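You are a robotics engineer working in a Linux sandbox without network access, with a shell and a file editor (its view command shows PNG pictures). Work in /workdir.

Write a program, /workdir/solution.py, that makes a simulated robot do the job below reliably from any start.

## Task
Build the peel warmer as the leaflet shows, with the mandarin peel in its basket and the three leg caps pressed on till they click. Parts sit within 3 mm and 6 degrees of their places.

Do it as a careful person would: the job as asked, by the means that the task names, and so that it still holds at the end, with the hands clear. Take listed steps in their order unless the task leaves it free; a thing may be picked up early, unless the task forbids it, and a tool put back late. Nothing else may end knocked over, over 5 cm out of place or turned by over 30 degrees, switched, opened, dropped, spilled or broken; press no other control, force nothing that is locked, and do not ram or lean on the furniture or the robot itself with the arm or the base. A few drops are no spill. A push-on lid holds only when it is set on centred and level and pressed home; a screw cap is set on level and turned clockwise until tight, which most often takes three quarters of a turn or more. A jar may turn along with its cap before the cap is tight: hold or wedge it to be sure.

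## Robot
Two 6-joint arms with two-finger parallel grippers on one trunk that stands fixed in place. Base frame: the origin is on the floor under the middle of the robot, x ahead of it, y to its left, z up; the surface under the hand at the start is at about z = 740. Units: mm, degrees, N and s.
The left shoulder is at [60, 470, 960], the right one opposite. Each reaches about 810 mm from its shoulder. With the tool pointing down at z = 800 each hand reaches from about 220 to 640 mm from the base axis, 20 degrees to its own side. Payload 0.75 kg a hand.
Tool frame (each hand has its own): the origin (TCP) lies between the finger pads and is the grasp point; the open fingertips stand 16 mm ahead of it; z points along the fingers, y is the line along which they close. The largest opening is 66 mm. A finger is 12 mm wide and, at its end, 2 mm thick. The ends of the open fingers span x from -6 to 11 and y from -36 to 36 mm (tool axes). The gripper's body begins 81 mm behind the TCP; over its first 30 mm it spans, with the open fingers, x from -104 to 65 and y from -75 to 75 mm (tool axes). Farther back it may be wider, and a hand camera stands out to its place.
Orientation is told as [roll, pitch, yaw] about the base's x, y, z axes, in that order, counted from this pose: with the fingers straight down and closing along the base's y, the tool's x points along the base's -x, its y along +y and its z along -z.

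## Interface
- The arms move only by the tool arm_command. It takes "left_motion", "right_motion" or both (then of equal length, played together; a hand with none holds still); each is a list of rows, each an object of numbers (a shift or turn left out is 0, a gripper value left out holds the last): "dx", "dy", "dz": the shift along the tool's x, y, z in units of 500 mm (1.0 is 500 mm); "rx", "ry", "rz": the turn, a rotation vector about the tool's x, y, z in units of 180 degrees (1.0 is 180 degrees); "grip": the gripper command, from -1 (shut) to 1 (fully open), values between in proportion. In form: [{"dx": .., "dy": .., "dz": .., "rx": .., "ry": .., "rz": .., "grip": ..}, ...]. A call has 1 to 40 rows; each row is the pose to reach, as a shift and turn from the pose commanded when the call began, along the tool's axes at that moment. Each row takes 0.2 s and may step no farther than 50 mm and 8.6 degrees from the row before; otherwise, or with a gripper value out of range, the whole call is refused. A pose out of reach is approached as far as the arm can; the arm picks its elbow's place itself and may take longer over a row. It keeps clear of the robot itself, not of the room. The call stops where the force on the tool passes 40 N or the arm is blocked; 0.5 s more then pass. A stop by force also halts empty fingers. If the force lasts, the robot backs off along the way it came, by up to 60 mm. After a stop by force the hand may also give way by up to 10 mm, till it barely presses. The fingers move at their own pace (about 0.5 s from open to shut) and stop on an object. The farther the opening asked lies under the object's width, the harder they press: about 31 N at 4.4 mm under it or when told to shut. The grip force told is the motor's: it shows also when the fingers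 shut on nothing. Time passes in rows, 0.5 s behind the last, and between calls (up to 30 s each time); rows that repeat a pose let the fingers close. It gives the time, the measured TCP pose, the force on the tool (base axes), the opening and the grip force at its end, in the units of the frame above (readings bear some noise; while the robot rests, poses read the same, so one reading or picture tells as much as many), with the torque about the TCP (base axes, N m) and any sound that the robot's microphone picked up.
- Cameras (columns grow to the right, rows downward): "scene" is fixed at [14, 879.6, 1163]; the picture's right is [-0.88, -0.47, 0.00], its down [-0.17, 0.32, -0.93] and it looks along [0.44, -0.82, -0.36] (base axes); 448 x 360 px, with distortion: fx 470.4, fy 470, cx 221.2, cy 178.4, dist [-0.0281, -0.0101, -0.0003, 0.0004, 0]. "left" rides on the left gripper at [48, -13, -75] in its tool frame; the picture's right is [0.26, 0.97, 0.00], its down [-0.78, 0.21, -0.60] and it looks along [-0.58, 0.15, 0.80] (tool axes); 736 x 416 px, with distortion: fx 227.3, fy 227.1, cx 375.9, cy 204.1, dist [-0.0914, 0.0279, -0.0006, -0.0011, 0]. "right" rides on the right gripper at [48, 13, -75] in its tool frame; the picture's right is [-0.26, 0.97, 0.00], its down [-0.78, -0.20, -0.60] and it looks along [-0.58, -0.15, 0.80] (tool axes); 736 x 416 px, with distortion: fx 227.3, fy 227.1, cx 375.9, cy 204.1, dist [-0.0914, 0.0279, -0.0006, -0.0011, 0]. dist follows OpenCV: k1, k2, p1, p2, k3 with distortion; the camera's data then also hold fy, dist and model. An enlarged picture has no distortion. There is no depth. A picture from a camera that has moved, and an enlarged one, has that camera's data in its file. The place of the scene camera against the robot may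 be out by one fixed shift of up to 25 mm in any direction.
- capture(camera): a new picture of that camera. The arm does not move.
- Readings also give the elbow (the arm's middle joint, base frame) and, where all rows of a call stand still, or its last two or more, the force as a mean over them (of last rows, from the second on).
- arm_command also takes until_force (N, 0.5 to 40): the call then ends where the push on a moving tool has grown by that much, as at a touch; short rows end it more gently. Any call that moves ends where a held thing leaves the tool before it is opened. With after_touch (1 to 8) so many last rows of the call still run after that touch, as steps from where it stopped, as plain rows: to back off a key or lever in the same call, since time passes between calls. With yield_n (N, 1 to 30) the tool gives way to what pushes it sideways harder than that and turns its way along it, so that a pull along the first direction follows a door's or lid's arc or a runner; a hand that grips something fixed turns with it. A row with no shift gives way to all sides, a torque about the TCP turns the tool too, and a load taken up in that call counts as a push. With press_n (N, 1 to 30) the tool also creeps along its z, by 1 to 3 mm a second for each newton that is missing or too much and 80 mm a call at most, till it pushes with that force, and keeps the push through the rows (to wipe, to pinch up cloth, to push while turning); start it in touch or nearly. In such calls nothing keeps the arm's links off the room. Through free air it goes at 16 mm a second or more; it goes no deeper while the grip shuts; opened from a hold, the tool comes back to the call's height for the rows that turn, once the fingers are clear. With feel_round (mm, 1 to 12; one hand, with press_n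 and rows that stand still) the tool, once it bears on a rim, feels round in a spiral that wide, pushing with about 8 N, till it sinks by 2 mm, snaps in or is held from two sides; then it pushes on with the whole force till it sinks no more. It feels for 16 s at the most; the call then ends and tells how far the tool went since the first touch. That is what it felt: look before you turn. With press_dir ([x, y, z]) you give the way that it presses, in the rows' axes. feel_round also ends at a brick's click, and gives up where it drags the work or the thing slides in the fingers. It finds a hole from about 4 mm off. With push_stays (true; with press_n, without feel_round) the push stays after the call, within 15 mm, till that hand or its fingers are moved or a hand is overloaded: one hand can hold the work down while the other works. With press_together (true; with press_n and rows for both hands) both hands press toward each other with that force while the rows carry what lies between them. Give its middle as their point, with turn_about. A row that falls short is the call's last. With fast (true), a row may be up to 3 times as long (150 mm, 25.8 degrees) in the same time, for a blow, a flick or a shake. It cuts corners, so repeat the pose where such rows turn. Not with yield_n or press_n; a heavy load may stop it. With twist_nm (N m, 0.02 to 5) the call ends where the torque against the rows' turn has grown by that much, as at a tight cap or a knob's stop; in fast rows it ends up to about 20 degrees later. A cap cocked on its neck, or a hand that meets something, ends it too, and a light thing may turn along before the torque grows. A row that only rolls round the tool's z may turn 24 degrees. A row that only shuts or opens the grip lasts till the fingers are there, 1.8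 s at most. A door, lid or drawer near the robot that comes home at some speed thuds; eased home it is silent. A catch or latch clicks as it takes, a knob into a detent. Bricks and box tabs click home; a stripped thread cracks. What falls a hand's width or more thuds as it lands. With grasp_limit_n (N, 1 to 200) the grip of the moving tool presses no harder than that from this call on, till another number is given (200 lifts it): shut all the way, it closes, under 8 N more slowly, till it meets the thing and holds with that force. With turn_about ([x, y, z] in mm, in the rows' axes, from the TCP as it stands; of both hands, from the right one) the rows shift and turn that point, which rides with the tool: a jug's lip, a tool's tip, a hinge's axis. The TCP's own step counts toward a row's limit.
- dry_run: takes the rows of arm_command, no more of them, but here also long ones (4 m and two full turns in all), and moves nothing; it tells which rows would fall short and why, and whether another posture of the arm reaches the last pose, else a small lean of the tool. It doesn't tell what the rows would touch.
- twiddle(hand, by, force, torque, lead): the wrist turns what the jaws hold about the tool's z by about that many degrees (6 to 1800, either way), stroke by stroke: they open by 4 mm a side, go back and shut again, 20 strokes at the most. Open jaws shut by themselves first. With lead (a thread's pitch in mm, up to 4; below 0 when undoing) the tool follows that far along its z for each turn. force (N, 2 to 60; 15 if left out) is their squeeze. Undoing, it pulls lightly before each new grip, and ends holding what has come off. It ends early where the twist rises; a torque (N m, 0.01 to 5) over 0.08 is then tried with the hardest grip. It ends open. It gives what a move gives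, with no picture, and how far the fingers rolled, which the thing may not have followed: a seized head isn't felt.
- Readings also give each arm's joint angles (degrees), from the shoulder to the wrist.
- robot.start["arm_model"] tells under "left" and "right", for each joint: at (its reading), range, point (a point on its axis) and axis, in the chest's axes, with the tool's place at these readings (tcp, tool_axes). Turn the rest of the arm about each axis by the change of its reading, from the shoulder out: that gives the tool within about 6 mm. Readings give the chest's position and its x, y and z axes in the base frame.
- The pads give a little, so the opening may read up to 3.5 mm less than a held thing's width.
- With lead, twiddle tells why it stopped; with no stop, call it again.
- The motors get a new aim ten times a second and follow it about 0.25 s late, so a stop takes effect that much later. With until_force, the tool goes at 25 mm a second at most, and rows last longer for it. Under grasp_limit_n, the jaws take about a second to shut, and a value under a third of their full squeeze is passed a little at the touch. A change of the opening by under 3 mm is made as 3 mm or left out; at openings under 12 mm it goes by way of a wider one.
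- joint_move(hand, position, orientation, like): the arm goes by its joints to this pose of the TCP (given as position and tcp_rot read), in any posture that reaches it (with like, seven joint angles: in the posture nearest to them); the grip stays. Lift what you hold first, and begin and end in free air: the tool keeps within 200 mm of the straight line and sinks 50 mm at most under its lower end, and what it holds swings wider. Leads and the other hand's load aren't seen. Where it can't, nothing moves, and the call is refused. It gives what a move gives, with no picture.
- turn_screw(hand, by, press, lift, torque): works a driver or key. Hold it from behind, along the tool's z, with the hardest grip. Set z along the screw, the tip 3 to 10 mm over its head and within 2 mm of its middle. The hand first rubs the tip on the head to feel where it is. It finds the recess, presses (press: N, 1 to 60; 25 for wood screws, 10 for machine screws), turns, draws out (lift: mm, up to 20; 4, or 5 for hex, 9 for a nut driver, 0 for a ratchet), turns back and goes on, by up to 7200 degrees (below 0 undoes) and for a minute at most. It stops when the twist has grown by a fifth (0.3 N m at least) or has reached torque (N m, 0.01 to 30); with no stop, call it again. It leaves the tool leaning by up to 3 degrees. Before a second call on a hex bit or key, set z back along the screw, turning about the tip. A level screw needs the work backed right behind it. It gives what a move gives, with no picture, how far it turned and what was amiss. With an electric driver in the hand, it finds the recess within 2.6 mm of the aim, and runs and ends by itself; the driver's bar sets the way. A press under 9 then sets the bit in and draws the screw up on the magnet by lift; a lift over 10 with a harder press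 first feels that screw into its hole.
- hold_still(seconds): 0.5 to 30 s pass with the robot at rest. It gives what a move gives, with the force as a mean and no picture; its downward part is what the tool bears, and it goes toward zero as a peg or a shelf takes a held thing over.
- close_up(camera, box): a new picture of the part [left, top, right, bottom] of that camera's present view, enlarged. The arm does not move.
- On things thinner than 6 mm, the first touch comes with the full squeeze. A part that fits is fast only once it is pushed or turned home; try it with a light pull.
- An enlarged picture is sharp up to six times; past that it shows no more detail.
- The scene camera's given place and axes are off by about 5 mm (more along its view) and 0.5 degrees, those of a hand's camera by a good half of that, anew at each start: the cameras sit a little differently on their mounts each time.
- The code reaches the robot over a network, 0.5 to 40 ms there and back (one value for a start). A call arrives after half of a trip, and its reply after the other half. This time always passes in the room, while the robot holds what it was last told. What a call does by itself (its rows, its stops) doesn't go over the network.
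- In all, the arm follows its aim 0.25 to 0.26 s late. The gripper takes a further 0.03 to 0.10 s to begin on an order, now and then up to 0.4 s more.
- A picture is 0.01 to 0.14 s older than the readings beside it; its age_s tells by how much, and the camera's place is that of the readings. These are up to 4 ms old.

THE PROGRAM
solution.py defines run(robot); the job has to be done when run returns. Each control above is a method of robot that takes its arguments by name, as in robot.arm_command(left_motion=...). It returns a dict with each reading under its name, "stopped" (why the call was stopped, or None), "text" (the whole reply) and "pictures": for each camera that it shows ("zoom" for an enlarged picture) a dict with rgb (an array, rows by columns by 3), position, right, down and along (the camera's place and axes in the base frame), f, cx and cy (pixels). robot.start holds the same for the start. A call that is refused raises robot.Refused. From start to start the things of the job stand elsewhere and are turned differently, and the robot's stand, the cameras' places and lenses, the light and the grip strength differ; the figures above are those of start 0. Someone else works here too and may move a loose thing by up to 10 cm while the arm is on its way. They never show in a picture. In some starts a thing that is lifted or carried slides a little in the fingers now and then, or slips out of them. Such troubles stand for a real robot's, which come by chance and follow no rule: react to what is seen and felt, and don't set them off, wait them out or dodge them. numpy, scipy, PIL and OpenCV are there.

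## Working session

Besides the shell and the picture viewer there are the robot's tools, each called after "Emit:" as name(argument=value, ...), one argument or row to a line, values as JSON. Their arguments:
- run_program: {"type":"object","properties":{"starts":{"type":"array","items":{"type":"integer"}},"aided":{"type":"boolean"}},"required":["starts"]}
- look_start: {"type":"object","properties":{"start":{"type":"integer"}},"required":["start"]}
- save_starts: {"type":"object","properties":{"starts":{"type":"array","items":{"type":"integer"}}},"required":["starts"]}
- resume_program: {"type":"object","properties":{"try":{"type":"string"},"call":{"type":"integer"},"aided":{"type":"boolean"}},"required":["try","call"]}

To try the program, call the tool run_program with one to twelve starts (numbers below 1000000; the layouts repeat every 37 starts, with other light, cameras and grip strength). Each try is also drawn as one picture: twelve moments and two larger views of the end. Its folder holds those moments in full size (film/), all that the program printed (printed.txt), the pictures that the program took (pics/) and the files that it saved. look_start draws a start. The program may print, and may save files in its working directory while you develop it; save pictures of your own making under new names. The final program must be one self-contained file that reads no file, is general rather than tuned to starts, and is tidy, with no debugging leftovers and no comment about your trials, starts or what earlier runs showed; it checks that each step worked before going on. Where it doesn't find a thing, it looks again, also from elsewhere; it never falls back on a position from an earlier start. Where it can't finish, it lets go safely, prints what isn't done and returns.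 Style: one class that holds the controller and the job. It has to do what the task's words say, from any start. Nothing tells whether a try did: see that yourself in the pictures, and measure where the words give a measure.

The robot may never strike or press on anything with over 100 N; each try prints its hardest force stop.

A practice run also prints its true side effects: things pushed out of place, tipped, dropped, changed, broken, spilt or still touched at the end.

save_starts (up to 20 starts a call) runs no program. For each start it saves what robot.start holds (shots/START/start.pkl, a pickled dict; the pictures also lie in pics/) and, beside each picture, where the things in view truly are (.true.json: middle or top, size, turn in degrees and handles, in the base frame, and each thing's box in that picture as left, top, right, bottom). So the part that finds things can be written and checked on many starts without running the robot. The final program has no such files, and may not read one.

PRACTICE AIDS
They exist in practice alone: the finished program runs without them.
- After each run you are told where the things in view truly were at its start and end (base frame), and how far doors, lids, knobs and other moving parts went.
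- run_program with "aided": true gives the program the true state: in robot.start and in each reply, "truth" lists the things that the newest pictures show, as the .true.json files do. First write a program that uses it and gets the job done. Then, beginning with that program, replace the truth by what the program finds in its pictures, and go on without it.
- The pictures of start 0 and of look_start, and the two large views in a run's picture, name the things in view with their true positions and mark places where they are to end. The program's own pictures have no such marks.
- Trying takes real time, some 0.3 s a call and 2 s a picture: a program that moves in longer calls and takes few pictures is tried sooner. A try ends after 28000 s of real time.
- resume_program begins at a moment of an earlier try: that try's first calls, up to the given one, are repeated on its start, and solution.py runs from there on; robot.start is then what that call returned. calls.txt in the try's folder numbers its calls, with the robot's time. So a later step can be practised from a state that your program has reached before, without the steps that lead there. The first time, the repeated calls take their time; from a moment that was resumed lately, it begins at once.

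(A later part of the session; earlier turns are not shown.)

Emit:
run_program(
  starts=[72,74,75,76,77,78,79,80,81,83,84,98],
)

```text
start 72: the program ran to its end; ended at 1134 s after 987 calls; force stops 0; side effects: none; picture: runs/053_start72/film.png
truly, at the start (base frame, mm): peel warmer base middle [524.0, 66.0, 755.0], turned -3.0 degrees; tealight holder middle [376.0, 222.0, 754.0], turned -88.0 degrees; tealight middle [394.0, 466.0, 756.0], turned -158.0 degrees; glass chimney middle [404.0, 312.0, 774.0], turned -142.0 degrees; brass leg middle [461.0, 225.0, 807.0], turned -88.0 degrees; brass leg middle [526.0, 227.0, 807.0], turned -88.0 degrees; brass leg middle [591.0, 229.0, 807.0], turned -88.0 degrees; pot ring middle [530.0, 387.0, 759.0], turned -88.0 degrees; copper pot middle [560.0, -108.0, 776.0], turned -90.0 degrees; steeping basket middle [649.0, -258.0, 769.0], turned 173.0 degrees; mandarin peel middle [494.0, -332.0, 758.0], turned -128.0 degrees; copper lid middle [488.0, -234.0, 764.0], turned 125.0 degrees; leg cap middle [429.0, -322.0, 757.0], turned -91.0 degrees; leg cap middle [409.0, -263.0, 757.0], turned -31.0 degrees; leg cap middle [449.0, -114.0, 757.0], turned -175.0 degrees; peel warmer parts board middle [485.0, -200.0, 744.0], turned -90.0 degrees
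truly, at the end (base frame, mm): peel warmer base middle [524.0, 66.0, 755.0], turned -3.0 degrees; tealight holder middle [524.0, 66.0, 758.0], turned 169.0 degrees; tealight middle [523.0, 67.0, 767.0], turned 64.0 degrees; glass chimney middle [524.0, 65.0, 778.0], turned -55.0 degrees; brass leg middle [576.0, 32.0, 811.0], turned 178.0 degrees; brass leg middle [469.0, 38.0, 811.0], turned -108.0 degrees; brass leg middle [528.0, 128.0, 811.0], turned -95.0 degrees; pot ring middle [516.0, 61.0, 856.0], turned 117.0 degrees; copper pot middle [524.0, 66.0, 850.0], turned -138.0 degrees; steeping basket middle [524.0, 66.0, 866.0], turned -134.0 degrees; copper lid middle [524.0, 66.0, 897.0], turned 57.0 degrees; leg cap middle [576.0, 32.0, 869.0], turned 19.0 degrees; leg cap middle [528.0, 128.0, 869.0], turned -90.0 degrees; leg cap middle [469.0, 38.0, 869.0], turned -76.0 degrees; peel warmer parts board middle [478.0, 340.0, 753.0], turned -88.0 degrees; peel warmer parts board middle [485.0, -200.0, 744.0], turned -90.0 degrees
leg cap: not seated yet
The peel warmer is built.

start 74: the program ran to its end; ended at 1040 s after 940 calls; force stops 0; side effects: none; picture: runs/053_start74/film.png
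truly, at the start (base frame, mm): peel warmer base middle [476.0, 67.0, 755.0], turned -89.0 degrees; tealight holder middle [297.0, 232.0, 754.0], turned 115.0 degrees; tealight middle [298.0, 316.0, 756.0], turned 105.0 degrees; glass chimney middle [344.0, 449.0, 774.0], turned 126.0 degrees; brass leg middle [415.0, 215.0, 807.0], turned -90.0 degrees; brass leg middle [480.0, 215.0, 807.0], turned -90.0 degrees; brass leg middle [545.0, 215.0, 807.0], turned -90.0 degrees; pot ring middle [489.0, 375.0, 759.0], turned -90.0 degrees; copper pot middle [510.0, -108.0, 776.0], turned -90.0 degrees; steeping basket middle [565.0, -232.0, 772.0], turned 107.0 degrees; mandarin peel middle [404.0, -107.0, 758.0], turned 103.0 degrees; copper lid middle [447.0, -229.0, 764.0], turned -87.0 degrees; leg cap middle [361.0, -260.0, 757.0], turned 146.0 degrees; leg cap middle [440.0, -305.0, 757.0], turned 78.0 degrees; leg cap middle [317.0, -156.0, 757.0], turned -54.0 degrees; peel warmer parts board middle [435.0, 330.0, 753.0], turned -90.0 degrees
truly, at the end (base frame, mm): peel warmer base middle [476.0, 67.0, 755.0], turned -89.0 degrees; tealight holder middle [476.0, 66.0, 758.0], turned -113.0 degrees; tealight middle [476.0, 67.0, 767.0], turned -134.0 degrees; glass chimney middle [476.0, 66.0, 778.0], turned -5.0 degrees; brass leg middle [538.0, 68.0, 811.0], turned -125.0 degrees; brass leg middle [446.0, 13.0, 811.0], turned -88.0 degrees; brass leg middle [444.0, 120.0, 812.0], turned -114.0 degrees; pot ring middle [472.0, 59.0, 856.0], turned 151.0 degrees; copper pot middle [478.0, 68.0, 850.0], turned -3.0 degrees; steeping basket middle [478.0, 68.0, 867.0], turned 60.0 degrees; copper lid middle [479.0, 68.0, 898.0], turned -157.0 degrees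; leg cap middle [444.0, 120.0, 869.0], turned -121.0 degrees; leg cap middle [446.0, 13.0, 869.0], turned 43.0 degrees; leg cap middle [538.0, 68.0, 869.0], turned 7.0 degrees; peel warmer parts board middle [435.0, 330.0, 753.0], turned -90.0 degrees; peel warmer parts board middle [435.0, -200.0, 744.0], turned -90.0 degrees
The peel warmer is built.

start 75: the program ran to its end; ended at 981 s after 885 calls; force stops 0; side effects: none; picture: runs/053_start75/film.png
truly, at the start (base frame, mm): peel warmer base middle [500.0, 65.0, 755.0], turned -92.0 degrees; tealight holder middle [402.0, 246.0, 754.0], turned -130.0 degrees; tealight middle [346.0, 474.0, 756.0], turned 111.0 degrees; glass chimney middle [389.0, 342.0, 774.0], turned 27.0 degrees; brass leg middle [465.0, 226.0, 807.0], turned -88.0 degrees; brass leg middle [530.0, 228.0, 807.0], turned -88.0 degrees; brass leg middle [595.0, 230.0, 807.0], turned -88.0 degrees; pot ring middle [535.0, 388.0, 759.0], turned -88.0 degrees; copper pot middle [560.0, -108.0, 776.0], turned -90.0 degrees; steeping basket middle [558.0, -311.0, 772.0], turned -70.0 degrees; mandarin peel middle [340.0, -348.0, 755.0], turned -71.0 degrees; copper lid middle [457.0, -180.0, 764.0], turned -90.0 degrees; leg cap middle [428.0, -332.0, 757.0], turned -65.0 degrees; leg cap middle [458.0, -266.0, 757.0], turned -91.0 degrees; leg cap middle [554.0, -200.0, 757.0], turned -166.0 degrees; peel warmer parts board middle [485.0, -200.0, 744.0], turned -90.0 degrees
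truly, at the end (base frame, mm): peel warmer base middle [500.0, 65.0, 755.0], turned -92.0 degrees; tealight holder middle [501.0, 65.0, 758.0], turned -126.0 degrees; tealight middle [500.0, 66.0, 767.0], turned 169.0 degrees; glass chimney middle [500.0, 66.0, 778.0], turned 74.0 degrees; brass leg middle [562.0, 63.0, 811.0], turned 174.0 degrees; brass leg middle [468.0, 13.0, 811.0], turned -112.0 degrees; brass leg middle [471.0, 120.0, 811.0], turned -101.0 degrees; pot ring middle [510.0, 66.0, 856.0], turned -92.0 degrees; copper pot middle [501.0, 66.0, 850.0], turned -116.0 degrees; steeping basket middle [501.0, 65.0, 866.0], turned -123.0 degrees; copper lid middle [502.0, 65.0, 897.0], turned 17.0 degrees; leg cap middle [562.0, 63.0, 869.0], turned -115.0 degrees; leg cap middle [471.0, 120.0, 869.0], turned -14.0 degrees; leg cap middle [468.0, 13.0, 869.0], turned -112.0 degrees; peel warmer parts board middle [481.0, 342.0, 753.0], turned -88.0 degrees; peel warmer parts board middle [485.0, -200.0, 744.0], turned -90.0 degrees
The peel warmer is built.

start 76: the program ran to its end; ended at 1089 s after 955 calls; force stops 0; side effects: none; picture: runs/053_start76/film.png
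truly, at the start (base frame, mm): peel warmer base middle [535.0, -35.0, 755.0], turned -90.0 degrees; tealight holder middle [346.0, 156.0, 754.0], turned -168.0 degrees; tealight middle [521.0, 213.0, 756.0], turned 1.0 degrees; glass chimney middle [405.0, 355.0, 774.0], turned 98.0 degrees; brass leg middle [437.0, 158.0, 807.0], turned -92.0 degrees; brass leg middle [502.0, 156.0, 807.0], turned -92.0 degrees; brass leg middle [567.0, 154.0, 807.0], turned -92.0 degrees; pot ring middle [517.0, 316.0, 759.0], turned -92.0 degrees; copper pot middle [560.0, -208.0, 776.0], turned -90.0 degrees; steeping basket middle [651.0, -383.0, 769.0], turned 170.0 degrees; mandarin peel middle [367.0, -152.0, 758.0], turned 151.0 degrees; copper lid middle [457.0, -280.0, 764.0], turned -90.0 degrees; leg cap middle [421.0, -501.0, 749.0], turned 8.0 degrees; leg cap middle [445.0, -208.0, 757.0], turned 53.0 degrees; leg cap middle [506.0, -446.0, 757.0], turned -44.0 degrees; peel warmer parts board middle [485.0, -300.0, 744.0], turned -90.0 degrees
truly, at the end (base frame, mm): peel warmer base middle [535.0, -35.0, 755.0], turned -90.0 degrees; tealight holder middle [535.0, -35.0, 758.0], turned 144.0 degrees; tealight middle [533.0, -35.0, 767.0], turned 37.0 degrees; glass chimney middle [534.0, -34.0, 778.0], turned 1.0 degrees; brass leg middle [597.0, -35.0, 812.0], turned -132.0 degrees; brass leg middle [504.0, -89.0, 812.0], turned 170.0 degrees; brass leg middle [504.0, 19.0, 811.0], turned -103.0 degrees; pot ring middle [530.0, -43.0, 856.0], turned 150.0 degrees; copper pot middle [534.0, -36.0, 850.0], turned -103.0 degrees; steeping basket middle [535.0, -35.0, 867.0], turned -168.0 degrees; copper lid middle [534.0, -35.0, 898.0], turned 5.0 degrees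; leg cap middle [597.0, -35.0, 869.0], turned -65.0 degrees; leg cap middle [504.0, 19.0, 869.0], turned 149.0 degrees; leg cap middle [503.0, -89.0, 869.0], turned 2.0 degrees; peel warmer parts board middle [485.0, -300.0, 744.0], turned -90.0 degrees; peel warmer parts board middle [461.0, 273.0, 753.0], turned -92.0 degrees
The peel warmer is built.

start 77: the program ran to its end; ended at 1016 s after 928 calls; force stops 0; side effects: none; picture: runs/053_start77/film.png
truly, at the start (base frame, mm): peel warmer base middle [454.0, 60.0, 755.0], turned -86.0 degrees; tealight holder middle [330.0, 307.0, 752.0], turned -4.0 degrees; tealight middle [433.0, 289.0, 756.0], turned -81.0 degrees; glass chimney middle [380.0, 214.0, 774.0], turned -16.0 degrees; brass leg middle [465.0, 215.0, 807.0], turned -90.0 degrees; brass leg middle [530.0, 215.0, 807.0], turned -90.0 degrees; brass leg middle [595.0, 215.0, 807.0], turned -90.0 degrees; pot ring middle [539.0, 375.0, 759.0], turned -90.0 degrees; copper pot middle [557.0, -125.0, 776.0], turned -92.0 degrees; steeping basket middle [570.0, -305.0, 772.0], turned -102.0 degrees; mandarin peel middle [529.0, -215.0, 758.0], turned -152.0 degrees; copper lid middle [452.0, -194.0, 764.0], turned -92.0 degrees; leg cap middle [442.0, -312.0, 757.0], turned -95.0 degrees; leg cap middle [425.0, -103.0, 757.0], turned -122.0 degrees; leg cap middle [343.0, -240.0, 757.0], turned -34.0 degrees; peel warmer parts board middle [480.0, -215.0, 744.0], turned -92.0 degrees
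truly, at the end (base frame, mm): peel warmer base middle [454.0, 60.0, 755.0], turned -86.0 degrees; tealight holder middle [454.0, 60.0, 758.0], turned 23.0 degrees; tealight middle [455.0, 60.0, 767.0], turned -78.0 degrees; glass chimney middle [453.0, 60.0, 778.0], turned -121.0 degrees; brass leg middle [516.0, 64.0, 812.0], turned -108.0 degrees; brass leg middle [427.0, 4.0, 811.0], turned -121.0 degrees; brass leg middle [419.0, 111.0, 811.0], turned -109.0 degrees; pot ring middle [463.0, 61.0, 856.0], turned -86.0 degrees; copper pot middle [453.0, 61.0, 850.0], turned -77.0 degrees; steeping basket middle [454.0, 62.0, 866.0], turned -145.0 degrees; copper lid middle [454.0, 63.0, 897.0], turned -160.0 degrees; leg cap middle [427.0, 4.0, 869.0], turned -139.0 degrees; leg cap middle [419.0, 111.0, 869.0], turned -58.0 degrees; leg cap middle [516.0, 64.0, 869.0], turned 53.0 degrees; peel warmer parts board middle [485.0, 330.0, 753.0], turned -90.0 degrees; peel warmer parts board middle [480.0, -215.0, 744.0], turned -92.0 degrees
leg cap: it is not where it was
The peel warmer is built.

start 78: the program ran to its end; ended at 1029 s after 902 calls; force stops 0; side effects: none; picture: runs/053_start78/film.png
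truly, at the start (base frame, mm): peel warmer base middle [535.0, 15.0, 755.0], turned -90.0 degrees; tealight holder middle [333.0, 160.0, 752.0], turned 123.0 degrees; tealight middle [395.0, 410.0, 756.0], turned -6.0 degrees; glass chimney middle [410.0, 258.0, 774.0], turned 87.0 degrees; brass leg middle [465.0, 177.0, 807.0], turned -87.0 degrees; brass leg middle [530.0, 180.0, 807.0], turned -87.0 degrees; brass leg middle [595.0, 184.0, 807.0], turned -87.0 degrees; pot ring middle [532.0, 341.0, 759.0], turned -87.0 degrees; copper pot middle [578.0, -224.0, 776.0], turned 88.0 degrees; steeping basket middle [557.0, -366.0, 772.0], turned 77.0 degrees; mandarin peel middle [383.0, -394.0, 758.0], turned 147.0 degrees; copper lid middle [367.0, -126.0, 764.0], turned -78.0 degrees; leg cap middle [446.0, -88.0, 749.0], turned -90.0 degrees; leg cap middle [432.0, -334.0, 757.0], turned -52.0 degrees; leg cap middle [362.0, -204.0, 757.0], turned 68.0 degrees; peel warmer parts board middle [476.0, -270.0, 744.0], turned -93.0 degrees
truly, at the end (base frame, mm): peel warmer base middle [535.0, 15.0, 755.0], turned -90.0 degrees; tealight holder middle [535.0, 16.0, 758.0], turned -119.0 degrees; tealight middle [535.0, 15.0, 767.0], turned 41.0 degrees; glass chimney middle [534.0, 15.0, 778.0], turned 158.0 degrees; brass leg middle [597.0, 15.0, 811.0], turned -172.0 degrees; brass leg middle [504.0, -39.0, 811.0], turned -167.0 degrees; brass leg middle [504.0, 69.0, 811.0], turned -102.0 degrees; pot ring middle [531.0, 8.0, 856.0], turned 150.0 degrees; copper pot middle [536.0, 17.0, 850.0], turned -176.0 degrees; steeping basket middle [535.0, 16.0, 866.0], turned -177.0 degrees; copper lid middle [535.0, 16.0, 897.0], turned -79.0 degrees; leg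 cap middle [504.0, -39.0, 869.0], turned -31.0 degrees; leg cap middle [504.0, 69.0, 869.0], turned 56.0 degrees; leg cap middle [597.0, 15.0, 869.0], turned -4.0 degrees; peel warmer parts board middle [480.0, 293.0, 753.0], turned -87.0 degrees; peel warmer parts board middle [476.0, -270.0, 744.0], turned -93.0 degrees
The peel warmer is built.

start 79: the program ran to its end; ended at 1073 s after 944 calls; force stops 0; side effects: none; picture: runs/053_start79/film.png
truly, at the start (base frame, mm): peel warmer base middle [485.0, 65.0, 755.0], turned -90.0 degrees; tealight holder middle [341.0, 165.0, 752.0], turned 89.0 degrees; tealight middle [365.0, 291.0, 756.0], turned 44.0 degrees; glass chimney middle [304.0, 475.0, 773.0], turned -18.0 degrees; brass leg middle [415.0, 215.0, 807.0], turned -90.0 degrees; brass leg middle [480.0, 215.0, 807.0], turned -90.0 degrees; brass leg middle [545.0, 215.0, 807.0], turned -90.0 degrees; pot ring middle [489.0, 375.0, 759.0], turned -90.0 degrees; copper pot middle [510.0, -108.0, 776.0], turned -90.0 degrees; steeping basket middle [562.0, -270.0, 772.0], turned 109.0 degrees; mandarin peel middle [382.0, -348.0, 758.0], turned 12.0 degrees; copper lid middle [358.0, -218.0, 764.0], turned 15.0 degrees; leg cap middle [393.0, -16.0, 749.0], turned -12.0 degrees; leg cap middle [341.0, -102.0, 757.0], turned -23.0 degrees; leg cap middle [410.0, -79.0, 757.0], turned 78.0 degrees; peel warmer parts board middle [435.0, 330.0, 753.0], turned -90.0 degrees
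truly, at the end (base frame, mm): peel warmer base middle [485.0, 65.0, 755.0], turned -90.0 degrees; tealight holder middle [485.0, 65.0, 758.0], turned 144.0 degrees; tealight middle [486.0, 64.0, 767.0], turned 78.0 degrees; glass chimney middle [485.0, 65.0, 778.0], turned 165.0 degrees; brass leg middle [547.0, 65.0, 811.0], turned 175.0 degrees; brass leg middle [454.0, 11.0, 812.0], turned -111.0 degrees; brass leg middle [454.0, 119.0, 811.0], turned -102.0 degrees; pot ring middle [481.0, 57.0, 856.0], turned 150.0 degrees; copper pot middle [485.0, 65.0, 850.0], turned -136.0 degrees; steeping basket middle [484.0, 65.0, 866.0], turned 76.0 degrees; copper lid middle [484.0, 66.0, 897.0], turned 111.0 degrees; leg cap middle [454.0, 119.0, 869.0], turned 9.0 degrees; leg cap middle [547.0, 65.0, 869.0], turned 24.0 degrees; leg cap middle [454.0, 11.0, 869.0], turned 115.0 degrees; peel warmer parts board middle [435.0, 330.0, 753.0], turned -90.0 degrees; peel warmer parts board middle [435.0, -200.0, 744.0], turned -90.0 degrees
leg cap: not seated yet
leg cap: it is not where it was
The peel warmer is built.

start 80: the program ran to its end; ended at 1056 s after 944 calls; force stops 0; side effects: none; picture: runs/053_start80/film.png
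truly, at the start (base frame, mm): peel warmer base middle [436.0, 24.0, 755.0], turned 92.0 degrees; tealight holder middle [357.0, 160.0, 754.0], turned -63.0 degrees; tealight middle [286.0, 154.0, 755.0], turned -88.0 degrees; glass chimney middle [304.0, 255.0, 774.0], turned 80.0 degrees; brass leg middle [415.0, 165.0, 807.0], turned -90.0 degrees; brass leg middle [480.0, 165.0, 807.0], turned -90.0 degrees; brass leg middle [545.0, 165.0, 807.0], turned -90.0 degrees; pot ring middle [489.0, 325.0, 759.0], turned -90.0 degrees; copper pot middle [510.0, -158.0, 776.0], turned -90.0 degrees; steeping basket middle [599.0, -292.0, 769.0], turned 153.0 degrees; mandarin peel middle [308.0, -101.0, 758.0], turned 55.0 degrees; copper lid middle [398.0, -123.0, 764.0], turned 166.0 degrees; leg cap middle [427.0, -342.0, 757.0], turned -60.0 degrees; leg cap middle [367.0, -317.0, 757.0], turned -171.0 degrees; leg cap middle [438.0, -256.0, 757.0], turned 69.0 degrees; peel warmer parts board middle [435.0, 280.0, 753.0], turned -90.0 degrees
truly, at the end (base frame, mm): peel warmer base middle [436.0, 24.0, 755.0], turned 92.0 degrees; tealight holder middle [436.0, 25.0, 758.0], turned -136.0 degrees; tealight middle [435.0, 25.0, 767.0], turned 56.0 degrees; glass chimney middle [436.0, 24.0, 778.0], turned 152.0 degrees; brass leg middle [468.0, -29.0, 812.0], turned 173.0 degrees; brass leg middle [466.0, 79.0, 812.0], turned -99.0 degrees; brass leg middle [374.0, 22.0, 811.0], turned -111.0 degrees; pot ring middle [441.0, 16.0, 856.0], turned -148.0 degrees; copper pot middle [436.0, 25.0, 850.0], turned -152.0 degrees; steeping basket middle [436.0, 25.0, 867.0], turned 179.0 degrees; copper lid middle [435.0, 25.0, 898.0], turned 85.0 degrees; leg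 cap middle [468.0, -29.0, 869.0], turned 85.0 degrees; leg cap middle [466.0, 79.0, 869.0], turned 131.0 degrees; leg cap middle [374.0, 22.0, 869.0], turned 143.0 degrees; peel warmer parts board middle [435.0, 280.0, 753.0], turned -90.0 degrees; peel warmer parts board middle [435.0, -250.0, 744.0], turned -90.0 degrees
copper pot: stopped in row 8 (right hand): the held thing left the tool; the commanded pose is now the measured one
The peel warmer is built.

start 81: the program ran to its end; ended at 1320 s after 1101 calls; force stops 0; side effects: none; picture: runs/053_start81/film.png
truly, at the start (base frame, mm): peel warmer base middle [448.0, 71.0, 755.0], turned 3.0 degrees; tealight holder middle [355.0, 208.0, 754.0], turned -123.0 degrees; tealight middle [303.0, 282.0, 756.0], turned -57.0 degrees; glass chimney middle [281.0, 418.0, 772.0], turned -29.0 degrees; brass leg middle [415.0, 215.0, 807.0], turned -90.0 degrees; brass leg middle [480.0, 215.0, 807.0], turned -90.0 degrees; brass leg middle [545.0, 215.0, 807.0], turned -90.0 degrees; pot ring middle [489.0, 375.0, 759.0], turned -90.0 degrees; copper pot middle [517.0, -97.0, 776.0], turned -91.0 degrees; steeping basket middle [518.0, -305.0, 772.0], turned -65.0 degrees; mandarin peel middle [368.0, -255.0, 758.0], turned 8.0 degrees; copper lid middle [413.0, -168.0, 764.0], turned -91.0 degrees; leg cap middle [328.0, -387.0, 749.0], turned -177.0 degrees; leg cap middle [388.0, -334.0, 757.0], turned 29.0 degrees; leg cap middle [276.0, -66.0, 749.0], turned -106.0 degrees; peel warmer parts board middle [435.0, 330.0, 753.0], turned -90.0 degrees
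truly, at the end (base frame, mm): peel warmer base middle [448.0, 71.0, 755.0], turned 3.0 degrees; tealight holder middle [448.0, 70.0, 758.0], turned -149.0 degrees; tealight middle [448.0, 70.0, 767.0], turned -60.0 degrees; glass chimney middle [449.0, 71.0, 778.0], turned 101.0 degrees; brass leg middle [503.0, 42.0, 811.0], turned -85.0 degrees; brass leg middle [396.0, 37.0, 811.0], turned -116.0 degrees; brass leg middle [445.0, 132.0, 811.0], turned -104.0 degrees; pot ring middle [456.0, 66.0, 856.0], turned -117.0 degrees; copper pot middle [448.0, 70.0, 850.0], turned -154.0 degrees; steeping basket middle [447.0, 70.0, 866.0], turned -103.0 degrees; copper lid middle [447.0, 70.0, 897.0], turned -154.0 degrees; leg cap middle [503.0, 42.0, 869.0], turned 108.0 degrees; leg cap middle [396.0, 37.0, 869.0], turned -27.0 degrees; leg cap middle [445.0, 132.0, 869.0], turned -37.0 degrees; peel warmer parts board middle [435.0, 330.0, 753.0], turned -90.0 degrees; peel warmer parts board middle [442.0, -188.0, 744.0], turned -91.0 degrees
leg cap: not seated yet
leg cap: not seated yet
leg cap: not seated yet
leg cap: not seated yet
leg cap: it is not where it was
leg cap: not seated yet
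The peel warmer is built.

start 83: the program ran to its end; ended at 1052 s after 947 calls; force stops 0; side effects: none; picture: runs/053_start83/film.png
truly, at the start (base frame, mm): peel warmer base middle [476.0, 12.0, 755.0], turned -83.0 degrees; tealight holder middle [309.0, 120.0, 753.0], turned 37.0 degrees; tealight middle [293.0, 241.0, 756.0], turned 93.0 degrees; glass chimney middle [303.0, 359.0, 774.0], turned -30.0 degrees; brass leg middle [415.0, 165.0, 807.0], turned -90.0 degrees; brass leg middle [480.0, 165.0, 807.0], turned -90.0 degrees; brass leg middle [545.0, 165.0, 807.0], turned -90.0 degrees; pot ring middle [489.0, 325.0, 759.0], turned -90.0 degrees; copper pot middle [510.0, -158.0, 776.0], turned -90.0 degrees; steeping basket middle [570.0, -323.0, 772.0], turned 13.0 degrees; mandarin peel middle [282.0, -190.0, 755.0], turned 44.0 degrees; copper lid middle [373.0, -164.0, 764.0], turned 98.0 degrees; leg cap middle [361.0, -371.0, 757.0], turned 171.0 degrees; leg cap middle [492.0, -344.0, 757.0], turned -22.0 degrees; leg cap middle [455.0, -284.0, 757.0], turned 15.0 degrees; peel warmer parts board middle [435.0, -250.0, 744.0], turned -90.0 degrees
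truly, at the end (base frame, mm): peel warmer base middle [476.0, 12.0, 755.0], turned -83.0 degrees; tealight holder middle [475.0, 12.0, 758.0], turned 98.0 degrees; tealight middle [475.0, 12.0, 767.0], turned -177.0 degrees; glass chimney middle [475.0, 12.0, 778.0], turned 28.0 degrees; brass leg middle [537.0, 19.0, 812.0], turned 172.0 degrees; brass leg middle [451.0, -46.0, 812.0], turned -85.0 degrees; brass leg middle [438.0, 61.0, 811.0], turned -105.0 degrees; pot ring middle [472.0, 3.0, 856.0], turned 157.0 degrees; copper pot middle [475.0, 10.0, 850.0], turned -107.0 degrees; steeping basket middle [475.0, 11.0, 867.0], turned 140.0 degrees; copper lid middle [476.0, 11.0, 898.0], turned -170.0 degrees; leg cap middle [537.0, 20.0, 869.0], turned -72.0 degrees; leg cap middle [451.0, -46.0, 869.0], turned 10.0 degrees; leg cap middle [438.0, 61.0, 870.0], turned 89.0 degrees; peel warmer parts board middle [435.0, 280.0, 753.0], turned -90.0 degrees; peel warmer parts board middle [435.0, -250.0, 744.0], turned -90.0 degrees
The peel warmer is built.

start 84: the program ran to its end; ended at 1069 s after 960 calls; force stops 0; side effects: none; picture: runs/053_start84/film.png
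truly, at the start (base frame, mm): peel warmer base middle [499.0, 71.0, 755.0], turned -90.0 degrees; tealight holder middle [351.0, 179.0, 754.0], turned 90.0 degrees; tealight middle [381.0, 486.0, 756.0], turned 91.0 degrees; glass chimney middle [308.0, 437.0, 774.0], turned -149.0 degrees; brass leg middle [401.0, 214.0, 807.0], turned -89.0 degrees; brass leg middle [466.0, 215.0, 807.0], turned -89.0 degrees; brass leg middle [531.0, 216.0, 807.0], turned -89.0 degrees; pot ring middle [472.0, 375.0, 759.0], turned -89.0 degrees; copper pot middle [508.0, -109.0, 776.0], turned -89.0 degrees; steeping basket middle [592.0, -221.0, 770.0], turned -76.0 degrees; mandarin peel middle [397.0, -327.0, 758.0], turned -9.0 degrees; copper lid middle [296.0, -261.0, 764.0], turned -8.0 degrees; leg cap middle [297.0, -111.0, 757.0], turned 0.0 degrees; leg cap middle [365.0, -182.0, 757.0], turned -132.0 degrees; leg cap middle [372.0, -253.0, 757.0], turned 157.0 degrees; peel warmer parts board middle [435.0, -203.0, 744.0], turned -89.0 degrees
truly, at the end (base frame, mm): peel warmer base middle [499.0, 71.0, 755.0], turned -90.0 degrees; tealight holder middle [499.0, 72.0, 758.0], turned 7.0 degrees; tealight middle [500.0, 72.0, 767.0], turned -13.0 degrees; glass chimney middle [500.0, 71.0, 778.0], turned 67.0 degrees; brass leg middle [561.0, 71.0, 811.0], turned 175.0 degrees; brass leg middle [468.0, 17.0, 811.0], turned -111.0 degrees; brass leg middle [468.0, 124.0, 811.0], turned -100.0 degrees; pot ring middle [494.0, 63.0, 856.0], turned 150.0 degrees; copper pot middle [499.0, 71.0, 850.0], turned -123.0 degrees; steeping basket middle [499.0, 71.0, 866.0], turned -4.0 degrees; copper lid middle [500.0, 72.0, 897.0], turned -92.0 degrees; leg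 cap middle [561.0, 71.0, 869.0], turned 86.0 degrees; leg cap middle [468.0, 124.0, 869.0], turned -38.0 degrees; leg cap middle [468.0, 17.0, 869.0], turned 110.0 degrees; peel warmer parts board middle [419.0, 329.0, 753.0], turned -89.0 degrees; peel warmer parts board middle [435.0, -203.0, 744.0], turned -89.0 degrees
The peel warmer is built.

start 98: the program ran to its end; ended at 1064 s after 951 calls; force stops 0; side effects: none; picture: runs/053_start98/film.png
truly, at the start (base frame, mm): peel warmer base middle [471.0, 60.0, 755.0], turned -96.0 degrees; tealight holder middle [304.0, 177.0, 754.0], turned -143.0 degrees; tealight middle [356.0, 303.0, 756.0], turned -15.0 degrees; glass chimney middle [306.0, 438.0, 774.0], turned -81.0 degrees; brass leg middle [415.0, 215.0, 807.0], turned -90.0 degrees; brass leg middle [480.0, 215.0, 807.0], turned -90.0 degrees; brass leg middle [545.0, 215.0, 807.0], turned -90.0 degrees; pot ring middle [489.0, 375.0, 759.0], turned -90.0 degrees; copper pot middle [512.0, -110.0, 776.0], turned -89.0 degrees; steeping basket middle [533.0, -317.0, 772.0], turned 28.0 degrees; mandarin peel middle [321.0, -130.0, 758.0], turned -48.0 degrees; copper lid middle [410.0, -184.0, 764.0], turned -89.0 degrees; leg cap middle [348.0, -323.0, 757.0], turned -64.0 degrees; leg cap middle [423.0, -73.0, 757.0], turned 52.0 degrees; leg cap middle [335.0, -62.0, 757.0], turned 135.0 degrees; peel warmer parts board middle [438.0, -204.0, 744.0], turned -89.0 degrees
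truly, at the end (base frame, mm): peel warmer base middle [471.0, 60.0, 755.0], turned -96.0 degrees; tealight holder middle [471.0, 59.0, 758.0], turned -75.0 degrees; tealight middle [471.0, 58.0, 767.0], turned 87.0 degrees; glass chimney middle [470.0, 59.0, 778.0], turned -40.0 degrees; brass leg middle [532.0, 53.0, 811.0], turned 168.0 degrees; brass leg middle [434.0, 10.0, 812.0], turned -118.0 degrees; brass leg middle [445.0, 117.0, 812.0], turned -106.0 degrees; pot ring middle [479.0, 59.0, 856.0], turned -96.0 degrees; copper pot middle [471.0, 60.0, 850.0], turned -10.0 degrees; steeping basket middle [471.0, 61.0, 867.0], turned -37.0 degrees; copper lid middle [471.0, 62.0, 898.0], turned 0.0 degrees; leg cap middle [445.0, 117.0, 869.0], turned 46.0 degrees; leg cap middle [434.0, 10.0, 869.0], turned 82.0 degrees; leg cap middle [532.0, 53.0, 869.0], turned 153.0 degrees; peel warmer parts board middle [435.0, 330.0, 753.0], turned -90.0 degrees; peel warmer parts board middle [438.0, -204.0, 744.0], turned -89.0 degrees
copper lid: not seated yet
The peel warmer is built.
```

```bash
cd /workdir; ls runs/053_start74 runs/053_start74/film; ls runs/053_start74/pics | wc -l; ls runs/053_start74/pics | tail -12; tail -40 runs/053_start74/calls.txt | cut -c1-220; ls tools
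```

```text
runs/053_start74:
calls.txt
film
film.png
pics
printed.txt
solution.py

runs/053_start74/film:
00_0s.png
01_39s.png
02_79s.png
03_120s.png
04_169s.png
05_241s.png
06_370s.png
07_510s.png
08_661s.png
09_773s.png
10_906s.png
11_1040s.png
592
986_zoom.json
986_zoom.png
987_zoom.json
987_zoom.png
993_zoom.json
993_zoom.png
994_zoom.json
994_zoom.png
995_zoom.json
995_zoom.png
996_zoom.json
996_zoom.png
901 1005.0 s arm_command
902 1006.7 s arm_command
903 1008.6 s arm_command
904 1008.6 s close_up
905 1014.3 s arm_command
906 1014.3 s close_up
907 1014.4 s close_up
908 1014.9 s close_up
909 1016.5 s arm_command
910 1016.5 s close_up
911 1016.6 s close_up
912 1017.1 s close_up
913 1018.1 s arm_command
914 1018.1 s close_up
915 1018.2 s close_up
916 1018.7 s close_up
917 1019.7 s arm_command
918 1020.6 s arm_command
919 1021.5 s arm_command
920 1022.4 s arm_command
921 1023.4 s arm_command
922 1024.3 s arm_command
923 1025.2 s arm_command
924 1026.1 s arm_command
925 1027.0 s arm_command
926 1027.9 s arm_command
927 1028.0 s close_up
928 1028.3 s close_up
929 1028.4 s close_up
930 1028.4 s close_up
931 1029.6 s arm_command
932 1030.5 s arm_command
933 1031.8 s arm_command
934 1033.3 s arm_command
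935 1035.6 s arm_command
936 1035.6 s close_up
937 1036.0 s close_up
938 1036.1 s close_up
939 1036.2 s close_up
940 1040.1 s arm_command
dev.py
ed.py
exp2.py
explib.py
final.py
hooks.py
kin.py
lg.py
mk.sh
mont.py
snap.py
summ.py
truth.py
```

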